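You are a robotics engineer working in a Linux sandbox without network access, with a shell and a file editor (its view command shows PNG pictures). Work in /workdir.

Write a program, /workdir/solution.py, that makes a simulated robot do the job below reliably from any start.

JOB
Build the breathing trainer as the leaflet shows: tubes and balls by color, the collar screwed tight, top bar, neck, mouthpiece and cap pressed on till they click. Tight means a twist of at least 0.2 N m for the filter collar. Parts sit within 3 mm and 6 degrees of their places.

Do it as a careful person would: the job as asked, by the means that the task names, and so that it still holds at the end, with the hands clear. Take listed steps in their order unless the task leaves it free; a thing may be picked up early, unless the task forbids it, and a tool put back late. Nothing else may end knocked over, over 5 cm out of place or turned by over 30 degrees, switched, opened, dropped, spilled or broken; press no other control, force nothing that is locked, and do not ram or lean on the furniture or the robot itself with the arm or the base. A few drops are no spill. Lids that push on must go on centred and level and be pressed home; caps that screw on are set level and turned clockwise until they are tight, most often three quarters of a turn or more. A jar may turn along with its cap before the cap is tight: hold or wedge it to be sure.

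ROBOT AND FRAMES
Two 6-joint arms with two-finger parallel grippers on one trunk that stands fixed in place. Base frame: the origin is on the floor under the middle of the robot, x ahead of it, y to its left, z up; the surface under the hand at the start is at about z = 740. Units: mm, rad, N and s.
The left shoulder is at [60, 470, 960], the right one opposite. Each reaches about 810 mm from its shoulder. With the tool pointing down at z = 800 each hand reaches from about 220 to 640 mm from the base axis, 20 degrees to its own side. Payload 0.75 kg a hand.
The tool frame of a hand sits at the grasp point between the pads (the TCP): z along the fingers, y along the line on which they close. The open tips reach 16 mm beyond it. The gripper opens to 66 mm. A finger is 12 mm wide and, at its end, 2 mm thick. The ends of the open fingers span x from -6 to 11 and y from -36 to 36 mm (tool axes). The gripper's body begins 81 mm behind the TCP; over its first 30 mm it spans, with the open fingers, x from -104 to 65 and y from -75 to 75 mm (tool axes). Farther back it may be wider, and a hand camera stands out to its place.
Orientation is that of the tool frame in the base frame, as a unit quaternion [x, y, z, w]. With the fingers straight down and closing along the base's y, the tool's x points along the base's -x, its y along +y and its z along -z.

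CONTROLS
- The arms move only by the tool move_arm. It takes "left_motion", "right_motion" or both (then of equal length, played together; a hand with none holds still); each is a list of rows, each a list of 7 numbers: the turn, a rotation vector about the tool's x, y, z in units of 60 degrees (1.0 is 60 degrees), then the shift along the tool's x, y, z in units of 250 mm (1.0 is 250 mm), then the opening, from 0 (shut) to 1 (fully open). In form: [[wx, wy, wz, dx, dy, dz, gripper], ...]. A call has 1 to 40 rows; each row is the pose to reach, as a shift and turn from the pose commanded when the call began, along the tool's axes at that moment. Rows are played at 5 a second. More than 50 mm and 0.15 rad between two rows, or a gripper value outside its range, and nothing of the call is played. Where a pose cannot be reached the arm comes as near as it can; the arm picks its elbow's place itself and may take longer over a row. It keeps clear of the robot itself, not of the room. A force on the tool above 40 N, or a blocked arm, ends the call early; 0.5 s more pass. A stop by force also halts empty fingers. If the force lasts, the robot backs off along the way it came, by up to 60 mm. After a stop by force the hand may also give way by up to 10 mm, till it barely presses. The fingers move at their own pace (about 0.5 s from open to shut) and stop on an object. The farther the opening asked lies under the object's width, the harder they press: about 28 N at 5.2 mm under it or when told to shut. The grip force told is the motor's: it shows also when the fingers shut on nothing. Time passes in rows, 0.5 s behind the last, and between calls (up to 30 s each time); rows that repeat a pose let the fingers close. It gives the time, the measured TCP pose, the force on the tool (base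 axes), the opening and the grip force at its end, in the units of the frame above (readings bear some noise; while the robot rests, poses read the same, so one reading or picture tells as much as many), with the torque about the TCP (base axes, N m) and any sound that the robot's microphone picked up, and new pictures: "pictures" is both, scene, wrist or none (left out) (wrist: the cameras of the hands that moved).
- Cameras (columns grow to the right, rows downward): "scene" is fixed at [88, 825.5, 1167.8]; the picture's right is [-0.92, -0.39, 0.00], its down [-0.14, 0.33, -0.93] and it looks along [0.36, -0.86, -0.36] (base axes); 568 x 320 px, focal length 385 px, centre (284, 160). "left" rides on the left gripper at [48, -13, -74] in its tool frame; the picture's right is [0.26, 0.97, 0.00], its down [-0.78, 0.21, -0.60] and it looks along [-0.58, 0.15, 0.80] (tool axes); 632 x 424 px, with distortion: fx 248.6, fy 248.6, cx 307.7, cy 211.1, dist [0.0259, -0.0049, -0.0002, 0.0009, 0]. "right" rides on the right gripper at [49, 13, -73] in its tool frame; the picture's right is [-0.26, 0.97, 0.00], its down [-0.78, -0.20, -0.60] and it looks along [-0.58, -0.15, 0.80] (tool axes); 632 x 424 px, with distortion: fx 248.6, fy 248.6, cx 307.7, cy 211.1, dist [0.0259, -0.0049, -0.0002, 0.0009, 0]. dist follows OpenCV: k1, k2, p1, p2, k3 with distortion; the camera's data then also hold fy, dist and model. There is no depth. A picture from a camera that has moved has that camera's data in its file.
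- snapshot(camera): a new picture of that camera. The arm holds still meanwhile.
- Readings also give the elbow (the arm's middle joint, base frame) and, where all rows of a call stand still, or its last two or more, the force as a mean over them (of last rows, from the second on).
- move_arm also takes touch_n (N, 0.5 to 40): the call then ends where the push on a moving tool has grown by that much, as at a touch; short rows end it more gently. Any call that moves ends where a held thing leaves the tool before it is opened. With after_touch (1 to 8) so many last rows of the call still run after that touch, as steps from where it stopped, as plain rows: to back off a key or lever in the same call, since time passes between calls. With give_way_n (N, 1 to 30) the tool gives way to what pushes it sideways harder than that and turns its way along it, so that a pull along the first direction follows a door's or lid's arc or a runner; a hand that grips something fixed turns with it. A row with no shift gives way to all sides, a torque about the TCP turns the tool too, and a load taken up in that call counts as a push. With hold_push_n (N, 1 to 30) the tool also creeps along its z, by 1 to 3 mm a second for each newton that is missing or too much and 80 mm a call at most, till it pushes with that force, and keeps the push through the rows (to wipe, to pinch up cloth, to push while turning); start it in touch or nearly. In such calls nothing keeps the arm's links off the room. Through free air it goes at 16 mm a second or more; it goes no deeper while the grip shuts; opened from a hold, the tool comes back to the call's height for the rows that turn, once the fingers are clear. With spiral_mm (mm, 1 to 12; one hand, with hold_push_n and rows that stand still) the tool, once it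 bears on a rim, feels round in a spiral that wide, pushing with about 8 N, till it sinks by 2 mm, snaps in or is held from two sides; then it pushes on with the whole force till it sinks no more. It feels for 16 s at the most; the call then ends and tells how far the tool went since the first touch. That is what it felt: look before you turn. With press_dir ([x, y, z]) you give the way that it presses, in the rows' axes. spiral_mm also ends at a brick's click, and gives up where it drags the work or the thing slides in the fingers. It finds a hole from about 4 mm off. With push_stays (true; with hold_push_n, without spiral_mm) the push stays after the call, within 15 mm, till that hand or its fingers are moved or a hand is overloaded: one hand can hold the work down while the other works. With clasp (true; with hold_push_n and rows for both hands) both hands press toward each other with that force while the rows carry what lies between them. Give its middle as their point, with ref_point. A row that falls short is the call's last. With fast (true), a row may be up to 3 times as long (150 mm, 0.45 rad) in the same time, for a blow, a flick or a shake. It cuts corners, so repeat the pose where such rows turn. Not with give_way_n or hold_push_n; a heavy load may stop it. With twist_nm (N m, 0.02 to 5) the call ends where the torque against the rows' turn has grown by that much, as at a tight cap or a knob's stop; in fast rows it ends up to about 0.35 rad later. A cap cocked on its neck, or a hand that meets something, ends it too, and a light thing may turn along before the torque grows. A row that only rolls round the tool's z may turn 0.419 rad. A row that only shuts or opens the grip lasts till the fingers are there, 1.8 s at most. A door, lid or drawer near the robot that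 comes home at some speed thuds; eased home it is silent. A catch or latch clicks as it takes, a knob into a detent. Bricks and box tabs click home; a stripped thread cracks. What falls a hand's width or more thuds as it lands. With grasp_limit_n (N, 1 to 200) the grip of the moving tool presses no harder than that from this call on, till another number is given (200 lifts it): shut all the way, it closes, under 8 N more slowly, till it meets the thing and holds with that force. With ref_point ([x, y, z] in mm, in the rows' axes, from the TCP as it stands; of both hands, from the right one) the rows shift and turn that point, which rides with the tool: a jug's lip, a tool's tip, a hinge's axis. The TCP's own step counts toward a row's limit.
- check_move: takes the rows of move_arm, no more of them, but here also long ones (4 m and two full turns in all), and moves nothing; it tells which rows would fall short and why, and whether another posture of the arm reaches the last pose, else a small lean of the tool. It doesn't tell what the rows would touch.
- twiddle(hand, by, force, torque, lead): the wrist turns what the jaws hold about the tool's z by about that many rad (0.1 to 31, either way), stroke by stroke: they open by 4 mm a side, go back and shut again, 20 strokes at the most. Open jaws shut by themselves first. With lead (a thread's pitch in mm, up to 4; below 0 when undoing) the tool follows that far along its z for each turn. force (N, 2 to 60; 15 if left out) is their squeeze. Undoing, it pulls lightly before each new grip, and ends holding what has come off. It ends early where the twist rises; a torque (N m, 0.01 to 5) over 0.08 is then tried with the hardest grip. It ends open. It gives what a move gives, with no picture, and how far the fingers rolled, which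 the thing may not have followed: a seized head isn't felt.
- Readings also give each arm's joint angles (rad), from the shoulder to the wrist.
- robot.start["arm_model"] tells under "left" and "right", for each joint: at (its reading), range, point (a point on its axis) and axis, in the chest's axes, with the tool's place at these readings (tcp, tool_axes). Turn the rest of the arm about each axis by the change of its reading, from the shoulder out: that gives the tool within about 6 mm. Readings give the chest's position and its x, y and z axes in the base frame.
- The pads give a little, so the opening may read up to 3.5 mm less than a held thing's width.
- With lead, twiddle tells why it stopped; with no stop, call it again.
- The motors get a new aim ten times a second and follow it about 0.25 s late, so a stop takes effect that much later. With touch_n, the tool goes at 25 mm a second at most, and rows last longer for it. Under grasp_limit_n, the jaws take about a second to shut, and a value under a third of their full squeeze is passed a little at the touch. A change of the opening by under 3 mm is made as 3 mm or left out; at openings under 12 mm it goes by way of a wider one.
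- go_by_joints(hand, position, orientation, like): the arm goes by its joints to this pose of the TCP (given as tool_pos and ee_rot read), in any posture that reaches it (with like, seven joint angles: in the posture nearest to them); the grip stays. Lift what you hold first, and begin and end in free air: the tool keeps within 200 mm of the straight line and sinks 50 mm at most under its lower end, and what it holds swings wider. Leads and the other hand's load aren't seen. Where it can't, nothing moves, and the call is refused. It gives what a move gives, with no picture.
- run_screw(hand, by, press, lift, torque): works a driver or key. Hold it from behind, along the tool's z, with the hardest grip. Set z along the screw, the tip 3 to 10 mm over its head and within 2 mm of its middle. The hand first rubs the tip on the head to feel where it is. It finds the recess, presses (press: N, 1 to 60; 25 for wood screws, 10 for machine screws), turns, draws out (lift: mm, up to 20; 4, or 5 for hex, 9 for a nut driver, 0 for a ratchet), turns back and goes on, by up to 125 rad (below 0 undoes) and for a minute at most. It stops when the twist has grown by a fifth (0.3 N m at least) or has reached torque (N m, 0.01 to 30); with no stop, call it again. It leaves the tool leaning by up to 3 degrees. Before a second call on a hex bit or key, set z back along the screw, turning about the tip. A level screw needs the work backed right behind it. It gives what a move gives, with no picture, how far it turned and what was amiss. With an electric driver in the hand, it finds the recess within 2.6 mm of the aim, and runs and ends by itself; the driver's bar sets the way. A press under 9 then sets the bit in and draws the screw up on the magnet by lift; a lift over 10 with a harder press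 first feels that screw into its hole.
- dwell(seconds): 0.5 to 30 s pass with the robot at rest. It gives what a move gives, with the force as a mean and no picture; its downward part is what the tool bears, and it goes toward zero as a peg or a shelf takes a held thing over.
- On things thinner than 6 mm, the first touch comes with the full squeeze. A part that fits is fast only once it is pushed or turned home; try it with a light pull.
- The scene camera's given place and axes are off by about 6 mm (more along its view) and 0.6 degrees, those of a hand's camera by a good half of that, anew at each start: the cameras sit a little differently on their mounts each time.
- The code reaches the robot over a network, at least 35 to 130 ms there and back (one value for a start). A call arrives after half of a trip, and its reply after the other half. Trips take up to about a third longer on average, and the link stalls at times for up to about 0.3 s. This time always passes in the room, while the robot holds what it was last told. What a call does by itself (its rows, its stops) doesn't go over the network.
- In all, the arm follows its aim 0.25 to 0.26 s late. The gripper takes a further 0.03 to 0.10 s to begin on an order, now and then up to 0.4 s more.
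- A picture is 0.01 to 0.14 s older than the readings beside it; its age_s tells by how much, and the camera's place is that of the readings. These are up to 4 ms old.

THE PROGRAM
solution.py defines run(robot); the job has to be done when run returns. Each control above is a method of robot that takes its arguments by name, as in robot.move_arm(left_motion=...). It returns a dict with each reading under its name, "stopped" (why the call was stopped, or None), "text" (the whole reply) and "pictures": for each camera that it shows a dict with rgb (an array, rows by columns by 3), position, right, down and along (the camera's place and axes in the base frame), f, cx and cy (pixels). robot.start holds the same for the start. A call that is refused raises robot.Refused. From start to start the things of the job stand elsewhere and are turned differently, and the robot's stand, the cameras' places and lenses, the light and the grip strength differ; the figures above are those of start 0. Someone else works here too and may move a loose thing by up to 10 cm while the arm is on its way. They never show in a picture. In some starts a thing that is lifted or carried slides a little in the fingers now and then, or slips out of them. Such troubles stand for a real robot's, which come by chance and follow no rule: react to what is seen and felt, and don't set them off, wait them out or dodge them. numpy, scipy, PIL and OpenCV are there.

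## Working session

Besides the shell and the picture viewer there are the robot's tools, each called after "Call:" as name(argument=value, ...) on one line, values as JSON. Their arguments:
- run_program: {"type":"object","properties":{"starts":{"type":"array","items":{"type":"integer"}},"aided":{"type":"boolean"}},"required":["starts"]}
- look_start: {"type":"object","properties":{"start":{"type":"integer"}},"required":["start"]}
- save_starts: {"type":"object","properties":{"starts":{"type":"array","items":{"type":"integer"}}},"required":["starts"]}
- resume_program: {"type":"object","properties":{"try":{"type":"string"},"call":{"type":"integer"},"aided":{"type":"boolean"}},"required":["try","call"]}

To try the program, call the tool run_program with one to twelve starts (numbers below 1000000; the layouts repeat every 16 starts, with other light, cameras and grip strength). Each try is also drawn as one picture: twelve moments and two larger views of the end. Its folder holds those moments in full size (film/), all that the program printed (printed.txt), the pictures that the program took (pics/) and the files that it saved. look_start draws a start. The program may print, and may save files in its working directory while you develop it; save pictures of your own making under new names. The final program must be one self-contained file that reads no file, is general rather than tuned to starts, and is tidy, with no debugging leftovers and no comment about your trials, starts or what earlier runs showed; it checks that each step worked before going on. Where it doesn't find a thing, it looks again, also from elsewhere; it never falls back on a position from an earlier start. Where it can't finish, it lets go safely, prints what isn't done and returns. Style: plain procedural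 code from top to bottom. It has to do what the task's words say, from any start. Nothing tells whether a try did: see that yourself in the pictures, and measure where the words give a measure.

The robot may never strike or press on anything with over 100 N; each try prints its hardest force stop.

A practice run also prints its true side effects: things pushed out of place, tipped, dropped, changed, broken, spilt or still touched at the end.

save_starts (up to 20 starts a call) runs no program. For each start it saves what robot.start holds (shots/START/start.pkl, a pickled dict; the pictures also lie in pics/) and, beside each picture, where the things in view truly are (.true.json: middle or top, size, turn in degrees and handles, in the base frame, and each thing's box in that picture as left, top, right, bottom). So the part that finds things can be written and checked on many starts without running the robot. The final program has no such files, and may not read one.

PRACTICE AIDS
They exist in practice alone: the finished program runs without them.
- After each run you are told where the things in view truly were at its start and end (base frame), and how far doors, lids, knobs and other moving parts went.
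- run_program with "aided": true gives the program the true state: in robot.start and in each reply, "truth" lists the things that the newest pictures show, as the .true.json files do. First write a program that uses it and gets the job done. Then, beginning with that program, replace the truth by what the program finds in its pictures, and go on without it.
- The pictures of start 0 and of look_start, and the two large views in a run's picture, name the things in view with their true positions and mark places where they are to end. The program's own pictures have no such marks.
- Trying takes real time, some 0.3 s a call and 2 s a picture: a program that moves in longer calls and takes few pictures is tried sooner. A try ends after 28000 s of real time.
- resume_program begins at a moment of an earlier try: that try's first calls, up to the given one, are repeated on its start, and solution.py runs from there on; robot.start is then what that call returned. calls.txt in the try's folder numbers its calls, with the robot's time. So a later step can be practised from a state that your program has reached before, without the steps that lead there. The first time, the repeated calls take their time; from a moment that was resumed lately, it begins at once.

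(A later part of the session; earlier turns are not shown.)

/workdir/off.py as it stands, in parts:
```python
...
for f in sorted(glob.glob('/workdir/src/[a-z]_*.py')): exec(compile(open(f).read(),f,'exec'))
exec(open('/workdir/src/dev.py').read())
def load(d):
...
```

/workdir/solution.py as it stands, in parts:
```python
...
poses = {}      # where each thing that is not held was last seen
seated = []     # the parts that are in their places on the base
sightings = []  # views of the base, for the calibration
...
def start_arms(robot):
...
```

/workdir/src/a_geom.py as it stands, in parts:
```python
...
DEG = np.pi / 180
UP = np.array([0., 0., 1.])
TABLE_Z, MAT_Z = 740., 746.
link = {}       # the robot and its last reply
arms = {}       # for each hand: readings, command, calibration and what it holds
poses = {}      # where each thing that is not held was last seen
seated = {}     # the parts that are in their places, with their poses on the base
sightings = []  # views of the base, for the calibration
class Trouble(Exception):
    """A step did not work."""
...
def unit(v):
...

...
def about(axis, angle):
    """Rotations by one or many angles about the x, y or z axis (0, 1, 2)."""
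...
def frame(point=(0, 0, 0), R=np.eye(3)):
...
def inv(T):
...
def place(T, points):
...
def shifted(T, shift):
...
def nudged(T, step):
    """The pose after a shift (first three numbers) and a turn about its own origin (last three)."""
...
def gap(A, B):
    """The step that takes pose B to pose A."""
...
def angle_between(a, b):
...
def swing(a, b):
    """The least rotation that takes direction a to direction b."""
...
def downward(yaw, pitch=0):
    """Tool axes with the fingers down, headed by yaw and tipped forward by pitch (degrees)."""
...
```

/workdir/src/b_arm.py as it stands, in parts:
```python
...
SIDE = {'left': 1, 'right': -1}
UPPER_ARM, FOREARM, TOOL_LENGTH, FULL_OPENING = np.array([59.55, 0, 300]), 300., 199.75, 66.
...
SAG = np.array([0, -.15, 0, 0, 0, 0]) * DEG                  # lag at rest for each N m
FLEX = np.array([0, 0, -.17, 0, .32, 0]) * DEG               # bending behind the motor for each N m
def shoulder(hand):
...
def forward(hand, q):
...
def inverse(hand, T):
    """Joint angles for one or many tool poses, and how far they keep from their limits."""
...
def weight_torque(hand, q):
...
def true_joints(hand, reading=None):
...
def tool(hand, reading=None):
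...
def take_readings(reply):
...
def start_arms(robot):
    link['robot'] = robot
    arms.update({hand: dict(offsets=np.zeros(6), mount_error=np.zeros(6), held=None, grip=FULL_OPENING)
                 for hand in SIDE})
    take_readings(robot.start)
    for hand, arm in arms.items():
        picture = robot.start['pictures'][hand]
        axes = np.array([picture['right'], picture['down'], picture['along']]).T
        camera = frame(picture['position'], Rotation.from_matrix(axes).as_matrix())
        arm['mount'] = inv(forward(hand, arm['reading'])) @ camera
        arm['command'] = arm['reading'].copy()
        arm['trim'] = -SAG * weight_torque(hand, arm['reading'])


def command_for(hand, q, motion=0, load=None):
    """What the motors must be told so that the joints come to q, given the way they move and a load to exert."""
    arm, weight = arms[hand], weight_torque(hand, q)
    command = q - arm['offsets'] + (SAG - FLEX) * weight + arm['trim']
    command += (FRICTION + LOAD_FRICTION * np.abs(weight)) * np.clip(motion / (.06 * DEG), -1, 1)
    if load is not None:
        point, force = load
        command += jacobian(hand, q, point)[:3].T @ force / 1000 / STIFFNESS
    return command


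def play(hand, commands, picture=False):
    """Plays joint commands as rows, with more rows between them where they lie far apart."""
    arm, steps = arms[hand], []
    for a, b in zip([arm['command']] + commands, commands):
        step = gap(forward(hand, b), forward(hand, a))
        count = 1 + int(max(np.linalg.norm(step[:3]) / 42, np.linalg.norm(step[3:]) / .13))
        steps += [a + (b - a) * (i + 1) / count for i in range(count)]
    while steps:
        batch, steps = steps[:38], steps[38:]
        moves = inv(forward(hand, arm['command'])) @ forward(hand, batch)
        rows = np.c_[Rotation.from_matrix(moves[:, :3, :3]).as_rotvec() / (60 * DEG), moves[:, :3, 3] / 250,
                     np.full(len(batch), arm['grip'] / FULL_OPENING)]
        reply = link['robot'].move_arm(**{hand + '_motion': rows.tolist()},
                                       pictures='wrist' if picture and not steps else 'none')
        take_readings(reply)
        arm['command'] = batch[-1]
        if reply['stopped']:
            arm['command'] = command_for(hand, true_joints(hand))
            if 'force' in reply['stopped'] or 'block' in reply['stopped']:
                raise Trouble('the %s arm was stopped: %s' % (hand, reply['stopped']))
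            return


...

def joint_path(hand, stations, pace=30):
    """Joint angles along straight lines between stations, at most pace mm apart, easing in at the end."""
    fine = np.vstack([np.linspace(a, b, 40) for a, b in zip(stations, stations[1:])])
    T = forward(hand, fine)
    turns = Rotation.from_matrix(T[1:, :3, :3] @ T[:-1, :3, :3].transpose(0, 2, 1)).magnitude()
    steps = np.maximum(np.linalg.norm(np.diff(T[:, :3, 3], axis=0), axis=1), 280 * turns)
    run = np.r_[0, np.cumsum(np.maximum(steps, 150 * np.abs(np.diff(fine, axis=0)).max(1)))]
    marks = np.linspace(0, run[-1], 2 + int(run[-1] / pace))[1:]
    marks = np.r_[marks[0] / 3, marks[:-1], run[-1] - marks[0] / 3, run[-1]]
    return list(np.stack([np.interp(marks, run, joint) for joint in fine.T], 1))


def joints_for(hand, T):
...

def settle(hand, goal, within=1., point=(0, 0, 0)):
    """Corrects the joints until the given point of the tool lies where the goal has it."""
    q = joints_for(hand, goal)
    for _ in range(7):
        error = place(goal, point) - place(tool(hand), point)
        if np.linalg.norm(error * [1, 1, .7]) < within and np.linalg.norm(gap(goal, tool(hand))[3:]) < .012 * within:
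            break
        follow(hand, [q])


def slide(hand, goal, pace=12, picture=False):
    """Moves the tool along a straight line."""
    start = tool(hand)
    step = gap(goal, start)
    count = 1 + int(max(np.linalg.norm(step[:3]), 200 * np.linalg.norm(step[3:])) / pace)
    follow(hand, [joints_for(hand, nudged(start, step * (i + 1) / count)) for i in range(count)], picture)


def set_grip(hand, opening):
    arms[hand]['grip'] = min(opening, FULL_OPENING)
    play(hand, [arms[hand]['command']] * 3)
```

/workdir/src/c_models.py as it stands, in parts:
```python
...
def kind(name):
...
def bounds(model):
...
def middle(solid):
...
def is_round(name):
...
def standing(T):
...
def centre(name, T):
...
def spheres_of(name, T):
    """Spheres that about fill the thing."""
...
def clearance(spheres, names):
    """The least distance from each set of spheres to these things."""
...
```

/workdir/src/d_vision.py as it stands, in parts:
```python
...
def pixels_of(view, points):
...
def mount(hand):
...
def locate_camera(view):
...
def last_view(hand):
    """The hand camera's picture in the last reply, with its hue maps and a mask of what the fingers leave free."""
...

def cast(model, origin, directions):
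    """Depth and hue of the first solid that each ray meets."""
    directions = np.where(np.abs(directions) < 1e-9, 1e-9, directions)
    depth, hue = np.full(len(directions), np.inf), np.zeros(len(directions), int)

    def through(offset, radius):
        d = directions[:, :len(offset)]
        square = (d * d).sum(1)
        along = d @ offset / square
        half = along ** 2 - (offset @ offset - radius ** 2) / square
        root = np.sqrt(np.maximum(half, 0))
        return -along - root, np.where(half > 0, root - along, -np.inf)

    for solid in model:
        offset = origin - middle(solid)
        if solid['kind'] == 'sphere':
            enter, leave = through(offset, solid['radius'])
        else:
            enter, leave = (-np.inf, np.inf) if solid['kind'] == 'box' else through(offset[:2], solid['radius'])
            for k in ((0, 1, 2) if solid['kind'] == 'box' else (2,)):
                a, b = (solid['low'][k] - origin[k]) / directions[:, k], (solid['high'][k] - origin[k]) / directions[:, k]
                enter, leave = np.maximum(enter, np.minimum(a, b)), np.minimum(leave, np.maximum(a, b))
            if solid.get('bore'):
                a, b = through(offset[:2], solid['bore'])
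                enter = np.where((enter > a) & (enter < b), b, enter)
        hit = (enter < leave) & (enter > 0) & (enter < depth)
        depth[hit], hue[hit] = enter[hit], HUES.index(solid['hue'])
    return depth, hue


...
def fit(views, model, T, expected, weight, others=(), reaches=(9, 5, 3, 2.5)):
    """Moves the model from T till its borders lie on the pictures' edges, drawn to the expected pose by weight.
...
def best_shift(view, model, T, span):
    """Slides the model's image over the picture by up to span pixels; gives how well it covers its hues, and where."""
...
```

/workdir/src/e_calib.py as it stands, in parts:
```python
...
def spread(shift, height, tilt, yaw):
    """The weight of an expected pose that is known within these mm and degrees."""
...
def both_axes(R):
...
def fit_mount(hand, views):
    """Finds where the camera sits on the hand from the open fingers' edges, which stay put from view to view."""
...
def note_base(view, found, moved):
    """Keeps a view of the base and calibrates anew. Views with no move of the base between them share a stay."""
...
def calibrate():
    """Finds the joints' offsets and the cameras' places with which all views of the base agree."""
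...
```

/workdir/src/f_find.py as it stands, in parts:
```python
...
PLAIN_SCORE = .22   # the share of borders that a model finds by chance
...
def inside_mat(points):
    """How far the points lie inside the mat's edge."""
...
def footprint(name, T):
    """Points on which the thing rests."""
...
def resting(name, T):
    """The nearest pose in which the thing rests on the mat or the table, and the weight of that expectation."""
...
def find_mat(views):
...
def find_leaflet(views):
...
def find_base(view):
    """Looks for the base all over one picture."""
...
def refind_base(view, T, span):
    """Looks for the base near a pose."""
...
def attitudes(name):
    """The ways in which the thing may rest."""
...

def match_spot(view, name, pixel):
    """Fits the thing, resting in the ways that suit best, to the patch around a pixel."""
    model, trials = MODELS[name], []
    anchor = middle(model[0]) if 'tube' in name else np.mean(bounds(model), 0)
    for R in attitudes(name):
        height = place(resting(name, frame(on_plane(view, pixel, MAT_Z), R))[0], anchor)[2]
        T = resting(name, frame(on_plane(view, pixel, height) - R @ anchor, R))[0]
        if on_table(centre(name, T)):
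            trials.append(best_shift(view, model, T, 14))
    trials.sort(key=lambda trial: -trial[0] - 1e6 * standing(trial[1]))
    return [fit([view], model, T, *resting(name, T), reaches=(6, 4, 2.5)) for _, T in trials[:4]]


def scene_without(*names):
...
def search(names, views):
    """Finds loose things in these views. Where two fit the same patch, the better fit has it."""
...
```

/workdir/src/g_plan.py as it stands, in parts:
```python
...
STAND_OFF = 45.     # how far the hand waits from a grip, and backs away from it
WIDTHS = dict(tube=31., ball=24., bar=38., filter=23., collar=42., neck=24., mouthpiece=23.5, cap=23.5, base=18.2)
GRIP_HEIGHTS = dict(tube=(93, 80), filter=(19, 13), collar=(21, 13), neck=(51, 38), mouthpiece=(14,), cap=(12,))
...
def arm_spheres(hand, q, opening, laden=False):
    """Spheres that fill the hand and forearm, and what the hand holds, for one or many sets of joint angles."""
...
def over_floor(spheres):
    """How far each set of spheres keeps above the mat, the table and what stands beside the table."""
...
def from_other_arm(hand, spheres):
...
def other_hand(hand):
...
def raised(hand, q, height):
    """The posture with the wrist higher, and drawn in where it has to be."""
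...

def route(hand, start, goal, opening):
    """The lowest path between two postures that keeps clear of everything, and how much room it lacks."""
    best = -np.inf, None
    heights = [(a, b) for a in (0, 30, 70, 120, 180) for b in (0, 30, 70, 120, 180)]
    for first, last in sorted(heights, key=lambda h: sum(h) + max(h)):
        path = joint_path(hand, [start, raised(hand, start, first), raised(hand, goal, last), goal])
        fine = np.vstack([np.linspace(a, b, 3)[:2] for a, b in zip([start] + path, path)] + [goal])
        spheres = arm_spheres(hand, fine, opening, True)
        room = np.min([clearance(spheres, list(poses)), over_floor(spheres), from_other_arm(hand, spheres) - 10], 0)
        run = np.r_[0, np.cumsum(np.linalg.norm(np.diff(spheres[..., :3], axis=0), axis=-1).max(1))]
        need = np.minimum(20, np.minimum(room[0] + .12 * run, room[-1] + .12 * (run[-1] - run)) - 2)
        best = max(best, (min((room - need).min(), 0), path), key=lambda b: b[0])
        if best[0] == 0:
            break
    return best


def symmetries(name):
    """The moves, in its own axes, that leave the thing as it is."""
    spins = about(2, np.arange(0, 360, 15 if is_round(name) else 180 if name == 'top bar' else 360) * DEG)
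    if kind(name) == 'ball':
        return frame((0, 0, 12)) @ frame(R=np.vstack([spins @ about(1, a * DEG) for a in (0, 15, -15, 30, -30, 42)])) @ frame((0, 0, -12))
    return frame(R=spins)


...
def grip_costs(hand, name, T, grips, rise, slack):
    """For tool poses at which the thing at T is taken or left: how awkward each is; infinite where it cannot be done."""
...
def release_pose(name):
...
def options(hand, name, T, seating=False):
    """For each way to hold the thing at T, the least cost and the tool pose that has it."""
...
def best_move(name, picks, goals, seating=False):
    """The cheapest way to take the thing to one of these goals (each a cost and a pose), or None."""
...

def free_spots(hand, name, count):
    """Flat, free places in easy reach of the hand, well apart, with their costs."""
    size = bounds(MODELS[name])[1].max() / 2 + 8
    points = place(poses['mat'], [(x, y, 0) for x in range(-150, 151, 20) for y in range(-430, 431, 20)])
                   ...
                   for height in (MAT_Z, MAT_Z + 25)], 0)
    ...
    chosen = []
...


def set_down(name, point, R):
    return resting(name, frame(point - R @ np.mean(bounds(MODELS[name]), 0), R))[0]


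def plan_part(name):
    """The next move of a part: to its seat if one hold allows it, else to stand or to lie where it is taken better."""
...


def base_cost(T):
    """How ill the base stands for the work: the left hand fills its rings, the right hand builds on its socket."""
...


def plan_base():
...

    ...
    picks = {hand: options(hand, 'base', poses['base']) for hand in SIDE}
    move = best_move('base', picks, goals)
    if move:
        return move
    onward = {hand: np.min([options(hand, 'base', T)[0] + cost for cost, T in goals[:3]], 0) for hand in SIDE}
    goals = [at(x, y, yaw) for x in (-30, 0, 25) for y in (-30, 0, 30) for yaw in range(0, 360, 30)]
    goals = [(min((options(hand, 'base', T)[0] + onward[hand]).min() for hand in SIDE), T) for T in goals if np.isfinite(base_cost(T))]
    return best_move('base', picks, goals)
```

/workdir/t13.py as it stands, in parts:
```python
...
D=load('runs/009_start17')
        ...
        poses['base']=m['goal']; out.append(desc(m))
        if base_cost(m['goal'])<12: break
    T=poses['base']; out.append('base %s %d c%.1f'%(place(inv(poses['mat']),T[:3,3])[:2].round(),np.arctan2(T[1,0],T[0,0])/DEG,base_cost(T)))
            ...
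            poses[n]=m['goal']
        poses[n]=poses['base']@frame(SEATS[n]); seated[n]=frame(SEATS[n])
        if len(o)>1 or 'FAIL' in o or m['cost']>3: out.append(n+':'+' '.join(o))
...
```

```bash
cd /workdir && python3 - <<'EOF'
import re
s=open('src/b_arm.py').read()
s=s.replace("""        arm['command'] = arm['reading'].copy()
        arm['trim'] = -SAG * weight_torque(hand, arm['reading'])
""","""        arm['command'] = command_for(hand, true_joints(hand))
""")
s=s.replace("""    arm, weight = arms[hand], weight_torque(hand, q)
    command = q - arm['offsets'] + (SAG - FLEX) * weight + arm['trim']
""","""    weight = weight_torque(hand, q)
    command = q - arms[hand]['offsets'] + (SAG - FLEX) * weight
""")
a=s.index("def play("); b=s.index("def joint_path")
s=s[:a]+'''def play(hand, commands):
    """Plays joint commands as rows, with more rows between them where they lie far apart."""
    arm, steps = arms[hand], []
    for a, b in zip([arm['command']] + commands, commands):
        step = gap(forward(hand, b), forward(hand, a))
        count = 1 + int(max(np.linalg.norm(step[:3]) / 42, np.linalg.norm(step[3:]) / .13))
        steps += [a + (b - a) * (i + 1) / count for i in range(count)]
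    while steps:
        batch, steps = steps[:38], steps[38:]
        moves = inv(forward(hand, arm['command'])) @ forward(hand, batch)
        rows = np.c_[Rotation.from_matrix(moves[:, :3, :3]).as_rotvec() / (60 * DEG), moves[:, :3, 3] / 250,
                     np.full(len(batch), arm['grip'] / FULL_OPENING)]
        reply = link['robot'].move_arm(**{hand + '_motion': rows.tolist()})
        take_readings(reply)
        arm['command'] = command_for(hand, true_joints(hand)) if reply['stopped'] else batch[-1]
        if reply['stopped']:
            raise Trouble('the %s arm was stopped: %s' % (hand, reply['stopped']))


def follow(hand, path):
    """Moves through a list of joint angles, leading each joint by the lag that its friction causes."""
    before = [true_joints(hand)] + path[:-1]
    commands = [command_for(hand, q, q - last) for q, last in zip(path, before)]
    play(hand, commands + [commands[-1], command_for(hand, path[-1])])


def learn_lag(hand, q):
    """After a move to q through free air, what is missing tells where the motors' aim really lies."""
    arms[hand]['command'] = arms[hand]['command'] - .45 * np.clip(q - true_joints(hand), -2 * DEG, 2 * DEG)


'''+s[b:]
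a=s.index("def settle(")
s=s[:a]+'''def settle(hand, goal, within=1., point=(0, 0, 0)):
    """Corrects the joints until the given point of the tool lies where the goal has it."""
    q = joints_for(hand, goal)
    for _ in range(8):
        error = place(goal, point) - place(tool(hand), point)
        if np.linalg.norm(error * [1, 1, .6]) < within and np.linalg.norm(gap(goal, tool(hand))[3:]) < .015 * within:
            break
        learn_lag(hand, q)
        follow(hand, [q])
    DEV['settle'].append((_, error, gap(goal, tool(hand))[3:] / DEG))  # DEV


def slide(hand, goal, pace=10):
    """Moves the tool along a straight line."""
    start = tool(hand)
    step = gap(goal, start)
    count = 1 + int(max(np.linalg.norm(step[:3]), 200 * np.linalg.norm(step[3:])) / pace)
    follow(hand, [joints_for(hand, nudged(start, step * (i + 1) / count)) for i in range(count)])


def set_grip(hand, opening):
    arms[hand]['grip'] = min(opening, FULL_OPENING)
    play(hand, [arms[hand]['command']] * 4)


def press(hand, goal, point, forces):
    """Pushes straight down at a point, with one force after the other, while the tool stays at the goal."""
    q = joints_for(hand, goal)
    play(hand, [command_for(hand, q, load=(point, -force * UP)) for force in forces])


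'''
open('src/b_arm.py','w').write(s)
EOF
cat > src/dev.py <<'EOF'


import pickle, time, copy, os, base64, zlib
np.set_printoptions(precision=1, suppress=True, linewidth=170)
DEV = dict(calls=[], truth={}, t0=time.time(), settle=[], checks={}, fits=[], first=0, log=[])
def say(*a):
    s = '[%d] ' % (DEV['first'] + len(DEV['calls']) - 1) + ' '.join(str(np.round(x, 2)) if isinstance(x, float) else str(x) for x in a)
    DEV['log'].append(s)
    with open('log.txt', 'a') as f: f.write(s + '\n')
class Tap:
    def __init__(s, robot):
        s.r = robot; s.start = robot.start; s.Refused = robot.Refused; s.keep('start', {}, robot.start)
    def keep(s, name, a, r):
        for o in r.get('truth') or []: DEV['truth'][o['name']] = o
        e = {k: v for k, v in r.items() if k != 'pictures'}
        e['pictures'] = {c: {k: (cv2.imencode('.png', v)[1] if k == 'rgb' else v) for k, v in p.items()} for c, p in (r.get('pictures') or {}).items()}
        e['commands'] = {h: a_.get('command') for h, a_ in arms.items()}
        DEV['calls'].append(e)
    def __getattr__(s, name):
        def f(**a):
            r = getattr(s.r, name)(**a); s.keep(name, a, r)
            t = [l for l in r.get('text', '').split('\n') if not l.startswith(('time_s', 'left', 'right', 'chest', 'truth', 'picture')) and l.strip()]
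            if r.get('stopped') or t: say('   !', r.get('stopped'), str(t)[:300])
            return r
        return f
def dev_state():
    return copy.deepcopy(dict(arms=arms, poses=poses, seated=seated, sightings=sightings))
def dev_check(label):
    DEV['checks'][DEV['first'] + len(DEV['calls']) - 1] = (label, dev_state()); say('CHECK', label, 'real', int(time.time() - DEV['t0']), 'sim', link['reply']['time_s'])
def dev_resume():
    if 'RESUME' not in globals(): return False
    DEV['first'], st = pickle.loads(zlib.decompress(base64.b64decode(RESUME)))
    arms.update(st['arms']); poses.update(st['poses']); seated.update(st['seated']); sightings.extend(st['sightings'])
    return True
def dev_fit(label, view, name, model, found):
    DEV['fits'].append(dict(label=label, call=len(DEV['calls']) - 1, hand=view['hand'], camera=view['T'], mount=mount(view['hand']), name=name, model=model, T=found['T'], score=found['score'], count=found['count']))
    o = DEV['truth'].get(TN.get(name)); err = ''
    if o: err = (place(found['T'], (0, -34, 62.5)) if name == 'base' else centre(name, found['T'])) - o['centre']
    say('  fit', label, name, 'score', float(found['score']), found['count'], 'err', err, 'tilt', int(angle_between(found['T'][:3, 2], UP) / DEG), o and o['tilt'])
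TN = {'base': 'trainer base', 'top bar': 'top bar', 'filter': 'pleated filter', 'collar': 'filter collar', 'neck': 'ribbed neck', 'mouthpiece': 'mouthpiece', 'cap': 'dust cap', 'leaflet': 'trainer leaflet'}
for c in COLOURS: TN[c + ' tube'] = c + ' banded tube'; TN[c + ' ball'] = c + ' float ball'
def dev_save():
    pickle.dump(DEV, open('dev.pkl', 'wb'))
EOF
python3 - <<'EOF'
s=open('/workdir/src/g_plan.py').read()
a=s.index("def route("); b=s.index("def symmetries")
s=s[:a]+'''def route(hand, start, goal):
    """A path between two postures, above the tallest loose thing if it can be, and how much room it lacks."""
    best, opening = (-np.inf, None), max(arms[hand]['opening'], arms[hand]['grip'])
    ends = arm_spheres(hand, np.array([start, goal]), opening, True)
    lifts = np.clip(CRUISING_Z - (ends[..., 2] - ends[..., 3]).min(1), 0, min(np.linalg.norm(ends[0] - ends[1], axis=1).max(), 130))
    for extra in sorted(((a, b) for a in (0, 35, 80, -60) for b in (0, 35, 80, -60)), key=lambda e: np.abs(e).sum()):
        first, last = np.maximum(lifts + extra, 0)
        path = joint_path(hand, [start, raised(hand, start, first), raised(hand, goal, last), goal])
        fine = np.vstack([np.linspace(a, b, 3)[:2] for a, b in zip([start] + path, path)] + [goal])
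        spheres = arm_spheres(hand, fine, opening, True)
        room = np.min([clearance(spheres, list(poses)), over_floor(spheres), from_other_arm(hand, spheres) - 10], 0)
        run = np.r_[0, np.cumsum(np.linalg.norm(np.diff(spheres[..., :3], axis=0), axis=-1).max(1))]
        need = np.minimum(20, np.minimum(room[0] + .12 * run, room[-1] + .12 * (run[-1] - run)) - 2)
        best = max(best, (min((room - need).min(), 0), path), key=lambda b: b[0])
        if best[0] == 0:
            break
    return best


def viewpoints(hand, point, distance, count):
    """Free tool poses, as unlike as may be, from which the hand's camera sees a point well."""
    R = downward(*np.mgrid[-120:121:15, -24:25:8].reshape(2, -1))
    T = frame(point - R @ (distance * unit(np.array([-.36, 0, 1])) + arms[hand]['mount'][:3, 3]), R)
    q, margin = inverse(hand, T)
    spheres = arm_spheres(hand, q, FULL_OPENING)
    able = np.flatnonzero((margin > .1) & (np.abs(q[:, 3]) < .8) & (np.abs(q[:, 5]) < 2) & (clearance(spheres, list(poses)) > 30)
                          & ((spheres[..., 2] - spheres[..., 3]).min(1) > CRUISING_Z) & (from_other_arm(hand, spheres) > 40)
                          & (T[:, 0, 3] - TOOL_LENGTH * T[:, 0, 2] > 200))
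    chosen = sorted(able, key=lambda i: abs(q[i, 3]) + abs(q[i, 5]) / 3 - R[i, 2, 2] ** 2)[:1]
    while 0 < len(chosen) < min(count, len(able)):
        chosen.append(max(able, key=lambda i: np.linalg.norm((q[chosen] - q[i]) * (1, 2, 2, 1, 2, .7), axis=1).min()))
    return list(T[chosen])


'''+s[b:]
s=s.replace("WIDTHS = dict(","CRUISING_Z = MAT_Z + 122\nWIDTHS = dict(")
a=s.index("def free_spots("); b=s.index("def set_down")
s=s[:a]+'''def free_spots(hands, name, count):
    """Flat, free places in easy reach of these hands, well apart, with their costs."""
    size = bounds(MODELS[name])[1].max() / 2 + 8
    points = place(poses['mat'], [(x, y, 0) for x in range(-150, 151, 15) for y in range(-430, 431, 15)])
    room = np.min([clearance(np.c_[points[:, :2], 0 * points[:, :2] + (height, 0)][:, None], [n for n in poses if n not in (name, 'mat')])
                   for height in (MAT_Z, MAT_Z + 25)], 0)
    reach = np.max([np.linalg.norm((points - shoulder(hand))[:, :2], axis=1) for hand in hands], 0)
    costs = np.where((np.abs(inside_mat(points)) > min(size, 20)) & (room > min(size + 4, 45)) & (points[:, 0] > 270) & (reach < 620),
                     ((reach - 400) / 110) ** 2 + (60 - room) / 15 + .5 * (inside_mat(points) < 0), np.inf)
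    chosen = []
    for i in np.argsort(costs)[:np.isfinite(costs).sum()]:
        if len(chosen) < count and all(np.linalg.norm(points[i] - p) > 55 for _, p in chosen):
            chosen.append((costs[i], points[i]))
    return chosen


'''+s[b:]
a=s.index("def plan_part("); b=s.index("def base_cost")
s=s[:a]+'''def rests(name, hands, turns, count):
    """Poses, with their costs, in which the thing may be left for a while."""
    goals = [(cost, set_down(name, point, R)) for cost, point in free_spots(hands, name, count) for R in turns]
    others = [other for other in poses if other not in (name, 'mat')]
    return [(cost, T) for cost, T in goals if np.abs(np.sign(inside_mat(footprint(name, T))).mean()) == 1
            and np.abs(inside_mat(footprint(name, T))).min() > 5 and clearance(spheres_of(name, T), others) > 12]


def plan_part(name):
    """The next move of a part: to its seat if one hold allows it, else to stand or to lie where it is taken better."""
    picks = {hand: options(hand, name, poses[name]) for hand in SIDE}
    move = best_move(name, picks, [(0, release_pose(name))], True)
    onward = {hand: options(hand, name, release_pose(name), True)[0] for hand in SIDE}
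    upright = attitudes(name)[:1 if is_round(name) else 18:3]
    lying = about(2, np.arange(0, 360, 30) * DEG) @ about(1, np.pi / 2)
    for turns, count in ((upright, 5), (lying if is_round(name) and kind(name) != 'ball' else upright, 3)):
        if move:
            break
        pairs = [(giver, taker) for giver in SIDE for taker in SIDE
                 if np.isfinite(picks[giver][0]).any() and np.isfinite(onward[taker]).any()]
        goals = [(cost + (options(pair[1], name, T)[0] + onward[pair[1]]).min(), T)
                 for pair in pairs for cost, T in rests(name, set(pair), turns, count)]
        goals = sorted((goal for goal in goals if np.isfinite(goal[0])), key=lambda goal: goal[0])
        move = best_move(name, picks, goals)
        onward = {hand: np.min([options(hand, name, T)[0] + cost for cost, T in goals[:6]] + [onward[hand] + np.inf], 0) for hand in SIDE}
    return move


'''+s[b:]
open('/workdir/src/g_plan.py','w').write(s)
s=open('/workdir/t13.py').read()
s=s.replace("if base_cost(m['goal'])<12: break","if m['last']: break")
open('/workdir/t13.py','w').write(s)
s=open('/workdir/src/g_plan.py').read()
s=s.replace("""    if move:
        return move
    onward = {hand: np.min([options(hand, 'base'""","""    if move:
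        return dict(move, last=True)
    onward = {hand: np.min([options(hand, 'base'""")
s=s.replace("    return best_move('base', picks, goals)\n\n","    move = best_move('base', picks, goals)\n    return move and dict(move, last=False)\n\n")
open('/workdir/src/g_plan.py','w').write(s)
EOF
export OMP_NUM_THREADS=1 OPENBLAS_NUM_THREADS=1; (python3 t13.py "[6,11,0,2]" > a.txt 2>&1 & python3 t13.py "[14,12,1,4]" > b.txt 2>&1; wait); cat a.txt b.txt
```

```text
6 19 r28.5(15/44>15/17) | base [-60.   0.] -59 c13.9 | red tube:FAIL | red ball:l3.8(0/27>14/-7) | yellow ball:l3.4(0/-6>14/-6) | green ball:l7.0(0/4>14/-136) r3.6(14/60>0/-131) | collar:r3.2(0/0>0/2) | neck:r2.9(0/27>0/-88) r2.7(45/-141>44/34) r0.0(0/2>0/2) | mouthpiece:r6.3(29/36>29/-47) r3.4(45/-141>44/36) r0.7(0/2>0/2)
11 13 r6.1(15/-37>15/-14) | base [-30.  36.] -10 c2.9 | green ball:l3.4(0/15>14/0) | filter:FAIL | mouthpiece:r3.6(0/45>0/-91) r3.4(45/38>45/143) r0.7(0/0>0/0)
0 32 l3.6(14/-32>14/104) | base [-30.  12.] -29 c1.2 | red tube:l7.2(21/16>21/-11) r4.1(46/-118>44/-123) l0.0(0/4>0/14) | green ball:l3.1(0/4>0/129) | neck:r2.9(0/50>0/97) r2.7(45/141>44/34) r0.0(0/3>0/-5) | mouthpiece:r3.9(45/138>44/36) r0.7(0/3>0/-5)
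2 20 r5.8(0/-8>0/-11) | base [-30.  36.] -10 c2.9 | green ball:l3.4(0/-2>14/0) | neck:r2.9(0/45>0/-94) r2.7(45/-141>44/-34) r0.0(0/-2>0/-14) | mouthpiece:r3.6(45/138>44/38) r0.7(0/6>0/0)
14 32 r26.7(15/107>15/54) | base [-20.  36.] -90 c13.1 | red tube:l2.5(32/-6>32/92) l0.5(10/0>10/-32) | yellow tube:l4.2(32/3>32/92) l1.2(20/49>20/-33) | red ball:l3.6(14/-35>14/1) | yellow ball:l4.1(14/-3>14/5) | green ball:l5.9(0/50>14/42) r3.6(14/42>14/4) | collar:r3.0(20/-3>20/90) r1.8(0/13>0/22) | neck:r3.0(0/22>0/56) r2.9(45/-33>45/143) r0.0(0/-4>0/37) | mouthpiece:r3.5(0/24>0/91) r3.4(45/141>44/36) r0.7(0/2>0/-7)
12 17 l10.9(29/125>29/-70) | base [-60. -24.] -59 c3.9 | green ball:l3.4(0/7>14/6) | collar:r3.6(20/9>20/91) r2.1(0/-4>0/-6) | neck:r3.3(0/4>0/67) r2.9(45/-48>45/-140) r0.0(0/-4>0/23) | mouthpiece:FAIL
1 12 l14.8(45/-89>45/93) | base [-50. -12.] -70 c5.1 | green ball:l3.4(0/-5>14/-6) | collar:r3.6(20/-27>20/90) r2.4(0/-4>0/4) | neck:r3.5(45/-28>45/-140) r0.3(0/-4>0/49)
4 41 l7.0(0/-49>0/-83) | base [-50.   0.] -50 c3.4 | yellow tube:l7.9(33/-141>33/16) l3.7(46/-58>45/-142) l0.0(0/4>0/4) | green tube:l6.3(21/7>15/-135) l4.2(46/-58>45/-142) l0.5(10/5>10/5) | green ball:l3.4(0/0>14/5) | filter:r4.9(45/117>44/36) r2.1(0/2>0/-1) | collar:r2.6(20/2>20/99) r1.7(0/2>0/-1) | neck:r3.0(0/-3>0/61) r2.8(45/137>44/34) r0.0(0/2>0/-1) | mouthpiece:r5.4(14/24>14/-75) r3.4(45/-143>44/36) r0.7(0/2>0/-1)
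```

```bash
cd /workdir && python3 - <<'EOF'
s=open('src/d_vision.py').read()
s=s.replace('''def cast(model, origin''','''def look(hand):
    take_readings(link['robot'].snapshot(camera=hand))
    return last_view(hand)


def cast(model, origin''')
open('src/d_vision.py','w').write(s)
EOF
cat > src/h_work.py <<'EOF'
# ---------------------------------------------------------------- moving and looking

SURVEY = [(290, 340, 960, 0, 0), (400, 300, 955, 0, 5), (500, 290, 955, 0, 10), (450, 230, 970, -60, 15),
          (380, 130, 970, -30, 5), (290, 140, 970, -30, 10)]    # x, y, z, yaw and pitch of the left hand
GOOD_SCORE = .4


def travel(hand, goal):
    """Takes the tool to a pose along a path that keeps clear of everything."""
    q = joints_for(hand, goal)
    lack, path = route(hand, true_joints(hand), q)
    if lack < 0: say('  route lack', lack)  # DEV
    if lack < -10:
        raise Trouble('the %s arm has no free way' % hand)
    follow(hand, path)
    learn_lag(hand, q)


def park(hand):
    goal = frame((270, 420 * SIDE[hand], 1000), downward(0))
    if np.linalg.norm(gap(goal, tool(hand))[:3]) > 30:
        travel(hand, goal)


def stand_off(grip):
    return grip @ frame((0, 0, -STAND_OFF))


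def views_from(hand, stations):
    views = []
    arms[hand]['grip'] = FULL_OPENING
    park(other_hand(hand))
    for station in stations:
        travel(hand, station)
        views.append(look(hand))
    return views


def survey_views(hand):
    s = SIDE[hand]
    return views_from(hand, [frame((x, s * y, z), downward(s * yaw, pitch)) for x, y, z, yaw, pitch in SURVEY])


def assembly():
    """The model of the base with the parts that are on it."""
    return MODELS['base'] + [dict(solid, low=solid['low'] + SEATS[name], high=solid['high'] + SEATS[name])
                             for name in seated for solid in MODELS[name]]


def set_base(T):
    poses['base'] = T
    poses.update({name: T @ frame(SEATS[name]) for name in seated})


def sight_base(views, moved):
    """Finds the base in these views and calibrates the arms by it."""
    for view in views:
        locate_camera(view)
        found = refind_base(view, poses['base'], 50) if 'base' in poses else find_base(view)
        if found and found['score'] > .52 and found['count'] > 110:
            note_base(view, found, moved)
            set_base(sightings[-1]['stay']['T'])
            moved = False
        if found: dev_fit('sight', view, 'base', MODELS['base'], found)  # DEV
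    for view in views:
        locate_camera(view)


def study_base():
    """Takes close views of the base with both hands."""
    moved = True
    for hand in SIDE:
        park(other_hand(hand))
        count = len(sightings)
        sight_base(views_from(hand, viewpoints(hand, place(poses['base'], (10, -20, 30)), 230, 3)), moved)
        moved &= len(sightings) == count


def survey():
    """Looks the table over and finds the mat, the leaflet, the base and the parts."""
    views = []
    for hand in SIDE:
        views += survey_views(hand)
        fit_mount(hand, views[-len(SURVEY):])
    sight_base(views[::-1], True)
    if 'base' not in poses or not find_mat(views):
        raise Trouble('the base is not in sight')
    calibrate()
    set_base(sightings[-1]['stay']['T'])
    find_mat([locate_camera(view) for view in views])
    find_leaflet(views)
    search(PARTS, views)
    for name in PARTS: say('found', name, DEV['score'].get(name), *([centre(name, poses[name]) - DEV['truth'][TN[name]]['centre'], standing(poses[name]), DEV['truth'][TN[name]]['tilt']] if name in poses and TN[name] in DEV['truth'] else []))  # DEV


def look_for(name, last=None):
    """Finds a part that has gone astray: first round the place where it was, then all over the table."""
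    hands = sorted(SIDE, key=lambda hand: 0 if last is None else np.linalg.norm(shoulder(hand) - last))
    views = []
    for hand, close in [(hands[0], True)] * (last is not None) + [(hand, False) for hand in hands]:
        park(other_hand(hand))
        views += views_from(hand, viewpoints(hand, np.r_[last[:2], MAT_Z], 270, 3)) if close else survey_views(hand)
        if views:
            search([name], views)
        if name in poses:
            return
    raise Trouble('the %s is not in sight' % name)


def like(name, T, reference):
    """The pose that looks the same as T and is turned the least from the reference."""
    if kind(name) == 'ball':
        return shifted(reference, centre(name, T) - centre(name, reference))
    if not is_round(name):
        return min(T @ symmetries(name), key=lambda option: np.linalg.norm(gap(option, reference)[3:]))
    axis = T[:3, 2] * (-1 if name == 'filter' and T[:3, 2] @ reference[:3, 2] < 0 else 1)
    turned = frame(R=swing(reference[:3, 2], axis) @ reference[:3, :3])
    return shifted(turned, centre(name, T) - centre(name, turned))


def merit(found):
    return found['score'] * min(found['count'] / 30, 1)


def refind(view, name, anyhow=False):
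    """Fits a loose thing near the place where it was; with anyhow, also resting in any other way."""
    model, T = MODELS[name], poses[name]
    if name == 'base':
        return refind_base(view, T, 40)
    span = 18 * view['f'] / np.linalg.norm(centre(name, T) - view['T'][:3, 3])
    T = best_shift(view, model, T, span)[1]
    starts = [T, poses[name]] + [f['T'] for f in (match_spot(view, name, pixels_of(view, place(T, anchor_of(name)))) if anyhow else [])]
    fits = [fit([view], model, start, *resting(name, start), scene_without(name)) for start in starts]
    found = max(fits, key=lambda f: merit(f) + .04 * (f['T'][:3, 2] @ T[:3, 2] > .9))
    return dict(found, T=like(name, found['T'], T))


def inspect(hand, name):
    """Looks at a loose thing from close by, and at what lies round it."""
    view, last = look(hand), centre(name, poses[name])
    found = refind(view, name, True)
    dev_fit('inspect', view, name, MODELS[name], found)  # DEV
    if merit(found) < GOOD_SCORE and name != 'base':
        del poses[name]
        look_for(name, last)
        raise Trouble('the %s was not in its place' % name)
    poses[name] = found['T']
    for other in [n for n in PARTS if n in poses and n != name and n not in seated]:
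        if np.linalg.norm(centre(other, poses[other]) - last) < 140:
            found = refind(view, other)
            if merit(found) > GOOD_SCORE + .1:
                poses[other] = found['T']


# ---------------------------------------------------------------- picking and placing

PAD = np.array([3.5, 0, 8.5])


def grip_weight(hand, name, T, shift, tilt):
    """The weight of the expected pose of a held thing, which can slide and pivot only between the pads."""
    grip = tool(hand)
    lever = np.eye(6)
    lever[:3, 3:] = np.cross(np.eye(3), place(grip, PAD) - T[:3, 3]).T
    axes = both_axes(grip[:3, :3]).T @ lever
    return axes.T @ np.diag(1 / np.square([shift, .25, shift, .4 * DEG, (.01 if kind(name) == 'ball' else tilt) * DEG, .4 * DEG])) @ axes


def centred(name, in_hand):
    """The pose that a thing takes in the hand when the fingers close on it."""
    if kind(name) == 'ball':
        return shifted(in_hand, centre(name, in_hand) * (0, -1, 0))
    across = in_hand[:3, 0 if name == 'base' else 1]
    R = swing(in_hand[:3, 2], in_hand[:3, 2] * (1, 0, 1)) if is_round(name) else swing(across, across * (0, 1, 0))
    local = place(inv(in_hand), PAD)
    pivot = (np.sign(local[0]) * 83.4, 0, local[2]) if name == 'base' else local * ((0, 0, 1) if is_round(name) else (1, 0, 1))
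    R = R @ in_hand[:3, :3]
    return frame(place(in_hand, pivot) * (1, 0, 1) - R @ pivot, R)


def holding(hand):
    name = arms[hand]['held']
    return name is not None and -5 < arms[hand]['opening'] - WIDTHS[kind(name)] < 3


def check_hold(hand):
    if not holding(hand):
        raise Trouble('the %s is not in the fingers' % arms[hand]['held'])


def see_held(view):
    """Finds how the held thing sits in the fingers."""
    hand = view['hand']
    check_hold(hand)
    name, in_hand, fits = arms[hand]['held'], arms[hand]['in_hand'], []
    for x, z, pivot in [(0, 0, 0), (-4, 0, 0), (4, 0, 0), (0, -5, 0), (0, 5, 0), (0, 10, 0), (0, 0, -7), (0, 0, 7)]:
        T = tool(hand) @ frame(PAD + (x, 0, z), about(1, pivot * DEG * (kind(name) != 'ball'))) @ frame(-PAD) @ in_hand
        found = fit([view], MODELS[name], T, T, grip_weight(hand, name, T, 1.5, 2), scene_without(name), (7, 4, 2.5, 2.5))
        fits.append(dict(found, score=found['score'] - .05 * any((x, z, pivot))))
    found = max(fits, key=merit)
    if merit(found) > PLAIN_SCORE + .1:
        arms[hand]['in_hand'] = inv(tool(hand)) @ found['T']
    dev_fit('held', view, name, MODELS[name], found); say('     slid', gap(arms[hand]['in_hand'], in_hand) * [1, 1, 1, 57, 57, 57], arms[hand]['opening'])  # DEV


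def pick(name, plan):
    """Takes up a loose thing for the move that the plan gives; gives that move."""
    for _ in range(4):
        move = plan()
        if move is None:
            raise Trouble('no hand can take the %s' % name)
        say('MOVE', name, move['hand'], float(move['cost']), move['seating'], move['goal'][:3, 3])  # DEV
        hand, hold, planned = move['hand'], inv(poses[name]) @ move['pick'], poses[name]
        before = grip_costs(hand, name, planned, move['pick'], 25, 14)
        park(other_hand(hand))
        arms[hand]['grip'] = min(WIDTHS[kind(name)] + 14, FULL_OPENING)
        travel(hand, stand_off(move['pick']))
        inspect(hand, name)
        step = gap(poses[name] @ hold, move['pick'])
        if np.linalg.norm(step[:3]) < 12 and np.linalg.norm(step[3:]) < .25 and grip_costs(hand, name, poses[name], poses[name] @ hold, 25, 14) < before + 1.2:
            break
    else:
        raise Trouble('the %s keeps changing its place' % name)
    slide(hand, stand_off(poses[name] @ hold))
    settle(hand, stand_off(poses[name] @ hold), 2, PAD)
    slide(hand, poses[name] @ hold)
    view = look(hand)
    found = fit([view], MODELS[name], poses[name], poses[name], spread(1.5, 1, 1, 2), scene_without(name))
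    dev_fit('at grip', view, name, MODELS[name], found); say('     moved', gap(found['T'], poses[name]) * [1, 1, 1, 57, 57, 57])  # DEV
    if merit(found) > GOOD_SCORE:
        poses[name] = found['T']
    settle(hand, poses[name] @ hold, 1.2, PAD)
    arms[hand].update(held=name, in_hand=centred(name, inv(tool(hand)) @ poses.pop(name)))
    set_grip(hand, 0)
    say('  grip', arms[hand]['opening'], link['reply'][hand + '_finger_force'])  # DEV
    check_hold(hand)
    slide(hand, shifted(tool(hand), 25 * UP))
    check_hold(hand)
    move['goal'] = move['leave'] @ inv(hold)
    return move


def let_go(hand):
    """Opens the fingers a little and backs away from what they held."""
    arm = arms[hand]
    name, arm['held'] = arm['held'], None
    poses[name] = tool(hand) @ arm['in_hand']
    set_grip(hand, WIDTHS[kind(name)] + 8)
    slide(hand, stand_off(tool(hand)))


def put_down(hand, goal):
    """Sets the held thing down on the mat or the table."""
    name = arms[hand]['held']
    travel(hand, shifted(goal, 25 * UP) @ inv(arms[hand]['in_hand']))
    see_held(look(hand))
    grip = goal @ inv(arms[hand]['in_hand'])
    slide(hand, shifted(grip, 7 * UP))
    settle(hand, shifted(grip, 7 * UP), 1.5, PAD)
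    slide(hand, shifted(grip, -2.5 * UP), 3)
    check_hold(hand)
    let_go(hand)
    poses[name] = resting(name, poses[name])[0]


# ---------------------------------------------------------------- assembling

def see_assembly(view):
    """Finds the base, with what is on it, in a close view."""
    hand, model = view['hand'], assembly()
    held = [(MODELS[arms[hand]['held']], tool(hand) @ arms[hand]['in_hand'])] if arms[hand]['held'] else []
    T, weight = resting('base', poses['base'])[0], spread(8, 3, .7, 3)
    found = fit([view], model, T, T, weight, held)
    if found['score'] < .55:
        starts = [best_shift(view, model, T, 40)[1]] + [nudged(T, step) for step in np.vstack([np.eye(6)[[0, 1, 5]] * s for s in (1, -1)]) * (4, 4, 0, 0, 0, .05)]
        found = max([found] + [fit([view], model, start, start, weight, held) for start in starts], key=merit)
    dev_fit('assembly', view, 'base', model, found)  # DEV
    if merit(found) < GOOD_SCORE:
        raise Trouble('the base is not in its place')
    set_base(found['T'])


def aim(hand):
    """Looks, and gives the tool pose that has the held part where it is let go."""
    name, view = arms[hand]['held'], look(hand)
    see_held(view)
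    see_assembly(view)
    T = tool(hand) @ arms[hand]['in_hand']
    goal = release_pose(name)
    return like(name, goal, T) @ inv(arms[hand]['in_hand'])


def insert(hand, goal):
    """Lowers the held part into its seat till it bears; gives the tool pose that has it there."""
    name = arms[hand]['held']
    entry = ENTRIES[kind(name)]
    travel(hand, shifted(goal, (entry + 14) * UP) @ inv(arms[hand]['in_hand']))
    for attempt in range(5):
        grip = aim(hand)
        tip = centre(name, arms[hand]['in_hand']) if kind(name) == 'ball' else arms[hand]['in_hand'][:3, 3]
        slide(hand, shifted(grip, (entry + 4) * UP))
        grip = aim(hand)
        grip = shifted(grip, 1.5 * (attempt > 1) * about(2, 2.1 * attempt)[:, 0])
        settle(hand, shifted(grip, (entry + 3) * UP), .6, tip)
        slide(hand, grip, 3)
        short = (place(tool(hand), tip) - place(grip, tip))[2]
        say('  lowered', place(tool(hand), tip) - place(grip, tip), link['reply'][hand + '_force'])  # DEV
        if kind(name) in DROPS and short < 2:
            return grip
        press(hand, grip, place(grip, tip), [2, 4, 4, 4, 0])
        short = (place(tool(hand), tip) - place(grip, tip))[2]
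        say('  tried', place(tool(hand), tip) - place(grip, tip), link['reply'][hand + '_force'])  # DEV
        check_hold(hand)
        if short < entry - 4:
            return grip
        slide(hand, shifted(grip, (entry + 10) * UP))
    raise Trouble('the %s does not go in' % name)


def heard(sound):
    return sound in link['reply']['text']


def press_home(hand, grip):
    """Presses the held part harder and harder till it clicks."""
    point, clicked = (grip @ arms[hand]['in_hand'])[:3, 3], False
    for force in range(5, 36, 5):
        press(hand, grip, point, [force - 3, force - 1, force, force])
        say('  press', force, gap(tool(hand), grip) * [1, 1, 1, 57, 57, 57], link['reply'][hand + '_force'], arms[hand]['opening'])  # DEV
        clicked = heard('click')
        if clicked:
            break
    press(hand, grip, point, np.linspace(force, 0, 6))
    say('  unloaded', gap(tool(hand), grip) * [1, 1, 1, 57, 57, 57], link['reply'][hand + '_force'])  # DEV
    return clicked


def seat(name, move):
    hand = move['hand']
    grip = insert(hand, move['goal'])
    if name in CLICKING:
        press_home(hand, grip)
    let_go(hand)
    view = look(hand)
    see_assembly(view)
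    T = poses['base'] @ frame(SEATS[name])
    found = fit([view], MODELS[name], T, T, spread(3, 4, 3, .5), [(assembly(), poses['base'])])
    dev_fit('seated', view, name, MODELS[name], found); say('     off seat', gap(inv(poses['base']) @ found['T'], frame(SEATS[name])) * [1, 1, 1, 57, 57, 57], DEV['truth'].get(TN[name]), DEV['truth'].get(TN['base']))  # DEV
    seated.append(name)
    set_base(poses['base'])


CLICKING = ['top bar', 'neck', 'mouthpiece', 'cap']


EOF
cat > src/i_main.py <<'EOF'
def place_base():
    for _ in range(4):
        move = pick('base', plan_base)
        put_down(move['hand'], move['goal'])
        inspect(move['hand'], 'base')
        if move['last']:
            break
    study_base()


def assemble(name):
    for _ in range(5):
        if name not in poses:
            look_for(name)
        move = pick(name, lambda: plan_part(name))
        if move['seating']:
            return seat(name, move)
        put_down(move['hand'], move['goal'])
        dev_check('via ' + name)  # DEV


def run(robot):
    start_arms(Tap(robot))
    try:
        if not dev_resume():
            survey()
            dev_check('survey')
        if not seated and len({id(s['stay']) for s in sightings}) < 2:
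            place_base()
            dev_check('base')
        for name in PARTS[:STOP]:
            if name not in seated:
                assemble(name)
                dev_check(name)
    except Exception:
        import traceback; say(traceback.format_exc()); print(traceback.format_exc()[-600:])
    dev_save()
EOF
python3 - <<'EOF'
s=open('/workdir/src/a_geom.py').read()
s=s.replace("seated = {}     # the parts that are in their places, with their poses on the base","seated = []     # the parts that are in their places on the base")
open('/workdir/src/a_geom.py','w').write(s)
s=open('/workdir/src/dev.py').read()
s=s.replace("seated.update(st['seated'])","seated.extend(st['seated'])")
open('/workdir/src/dev.py','w').write(s)
s=open('/workdir/t13.py').read()
s=s.replace("seated[n]=frame(SEATS[n])","seated.append(n)")
open('/workdir/t13.py','w').write(s)
s=open('/workdir/src/f_find.py').read()
s=s.replace('''    model, trials = MODELS[name], []
    anchor = middle(model[0]) if 'tube' in name else np.mean(bounds(model), 0)
''','''    model, anchor, trials = MODELS[name], anchor_of(name), []
''').replace('''def match_spot(''','''def anchor_of(name):
    """The middle of the thing's main patch of colour."""
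    return middle(MODELS[name][0]) if kind(name) == 'tube' else np.mean(bounds(MODELS[name]), 0)


def match_spot(''')
open('/workdir/src/f_find.py','w').write(s)
EOF
cat > mk.py <<'EOF'
#!/usr/bin/env python3
# mk.py [stop=N] [resume=runs/xxx:call] [extra=file]
import sys,glob,pickle,base64,zlib
o=dict(a.split('=',1) for a in sys.argv[1:])
s=''.join(open(f).read() for f in sorted(glob.glob('/workdir/src/[a-z]_*.py')))+open('/workdir/src/dev.py').read()
s+='\nSTOP = %s\n'%o.get('stop','12')
if 'resume' in o:
    d,c=o['resume'].split(':'); D=pickle.load(open('/workdir/'+d+'/dev.pkl','rb')); c=int(c)
    print(D['checks'][c][0]); s+='RESUME = %r\n'%base64.b64encode(zlib.compress(pickle.dumps((c,D['checks'][c][1]))))
if 'extra' in o: s+=open(o['extra']).read()
open('/workdir/solution.py','w').write(s); compile(s,'solution.py','exec')
EOF
chmod +x mk.py; ./mk.py stop=8; python3 -c "
import pyflakes" 2>&1 | tail -1
```

```text
ModuleNotFoundError: No module named 'pyflakes'
```

Call:
run_program(starts=[9], aided=true)

```text
start 9: the program ran to its end; ended at 7 s after 3 calls; force stops 0; side effects: none; picture: runs/010_start9/film.png
truly, at the start (base frame, mm): trainer base middle [444.0, 21.0, 807.0], turned -2.0 degrees; red banded tube middle [547.0, 257.0, 759.0], turned -88.0 degrees; red float ball middle [354.0, 207.0, 758.0], turned -160.0 degrees; yellow banded tube middle [445.0, 235.0, 798.0], turned -90.0 degrees; yellow float ball middle [309.0, 443.0, 752.0], turned -144.0 degrees; green banded tube middle [445.0, 345.0, 798.0], turned -90.0 degrees; green float ball middle [342.0, 286.0, 758.0], turned 172.0 degrees; pleated filter middle [318.0, -272.0, 753.0], turned 31.0 degrees; top bar middle [290.0, 285.0, 757.0], turned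 -90.0 degrees; filter collar middle [405.0, -105.0, 765.0], turned -145.0 degrees; ribbed neck middle [371.0, -235.0, 757.0], turned 12.0 degrees; mouthpiece middle [340.0, -100.0, 763.0], turned -90.0 degrees; dust cap middle [294.0, -135.0, 755.0], turned 46.0 degrees; trainer board middle [370.0, 80.0, 745.0], turned -90.0 degrees; trainer leaflet middle [717.0, 70.0, 873.0], turned -84.0 degrees; green school t-shirt middle [678.0, 444.0, 772.0], its own corners (two of the hem, then the upper outer ends) [[599.0, 440.0, 741.0], [671.0, 448.0, 741.0], [727.0, 346.0, 741.0], [623.0, 521.0, 741.0]], the middle of its top edge [762.0, 421.0, 745.0], 20% lying open
truly, at the end (base frame, mm): trainer base middle [444.0, 21.0, 807.0], turned -2.0 degrees; red banded tube middle [547.0, 257.0, 759.0], turned -88.0 degrees; red float ball middle [354.0, 207.0, 758.0], turned -160.0 degrees; yellow banded tube middle [445.0, 235.0, 798.0], turned -90.0 degrees; yellow float ball middle [309.0, 443.0, 752.0], turned -144.0 degrees; green banded tube middle [445.0, 345.0, 798.0], turned -90.0 degrees; green float ball middle [342.0, 286.0, 758.0], turned 172.0 degrees; pleated filter middle [318.0, -272.0, 753.0], turned 31.0 degrees; top bar middle [290.0, 285.0, 757.0], turned -90.0 degrees; filter collar middle [405.0, -105.0, 765.0], turned -145.0 degrees; ribbed neck middle [371.0, -235.0, 757.0], turned 12.0 degrees; mouthpiece middle [340.0, -100.0, 763.0], turned -90.0 degrees; dust cap middle [294.0, -135.0, 755.0], turned 46.0 degrees; trainer board middle [370.0, 80.0, 745.0], turned -90.0 degrees; green school t-shirt middle [678.0, 444.0, 772.0], its own corners (two of the hem, then the upper outer ends) [[599.0, 440.0, 741.0], [671.0, 448.0, 741.0], [727.0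, 346.0, 741.0], [623.0, 521.0, 741.0]], the middle of its top edge [762.0, 421.0, 745.0], 20% lying open
ws
    return views_from(hand, [frame((x, s * y, z), downward(s * yaw, pitch)) for x, y, z, yaw, pitch in SURVEY])
  File "solution.py", line 1246, in views_from
    views.append(look(hand))
                 ~~~~^^^^^^
  File "solution.py", line 512, in look
    take_readings(link['robot'].snapshot(camera=hand))
    ~~~~~~~~~~~~~^^^^^^^^^^^^^^^^^^^^^^^^^^^^^^^^^^^^^
  File "solution.py", line 176, in take_readings
    arm['reading'] = np.delete(np.array(reply[hand + '_joint angles'], float), 2)
                                        ~~~~~^^^^^^^^^^^^^^^^^^^^^^^^
KeyError: 'left_joint angles'
```

```bash
cd /workdir && python3 - <<'EOF'
s=open('src/d_vision.py').read()
s=s.replace("    take_readings(link['robot'].snapshot(camera=hand))\n","    play(hand, [arms[hand]['command']], 'wrist')\n")
open('src/d_vision.py','w').write(s)
s=open('src/b_arm.py').read()
s=s.replace("def play(hand, commands):","def play(hand, commands, pictures='none'):").replace("rows.tolist()})","rows.tolist()}, pictures=pictures)")
open('src/b_arm.py','w').write(s)
EOF
./mk.py stop=8
```

```text
(no output)
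```

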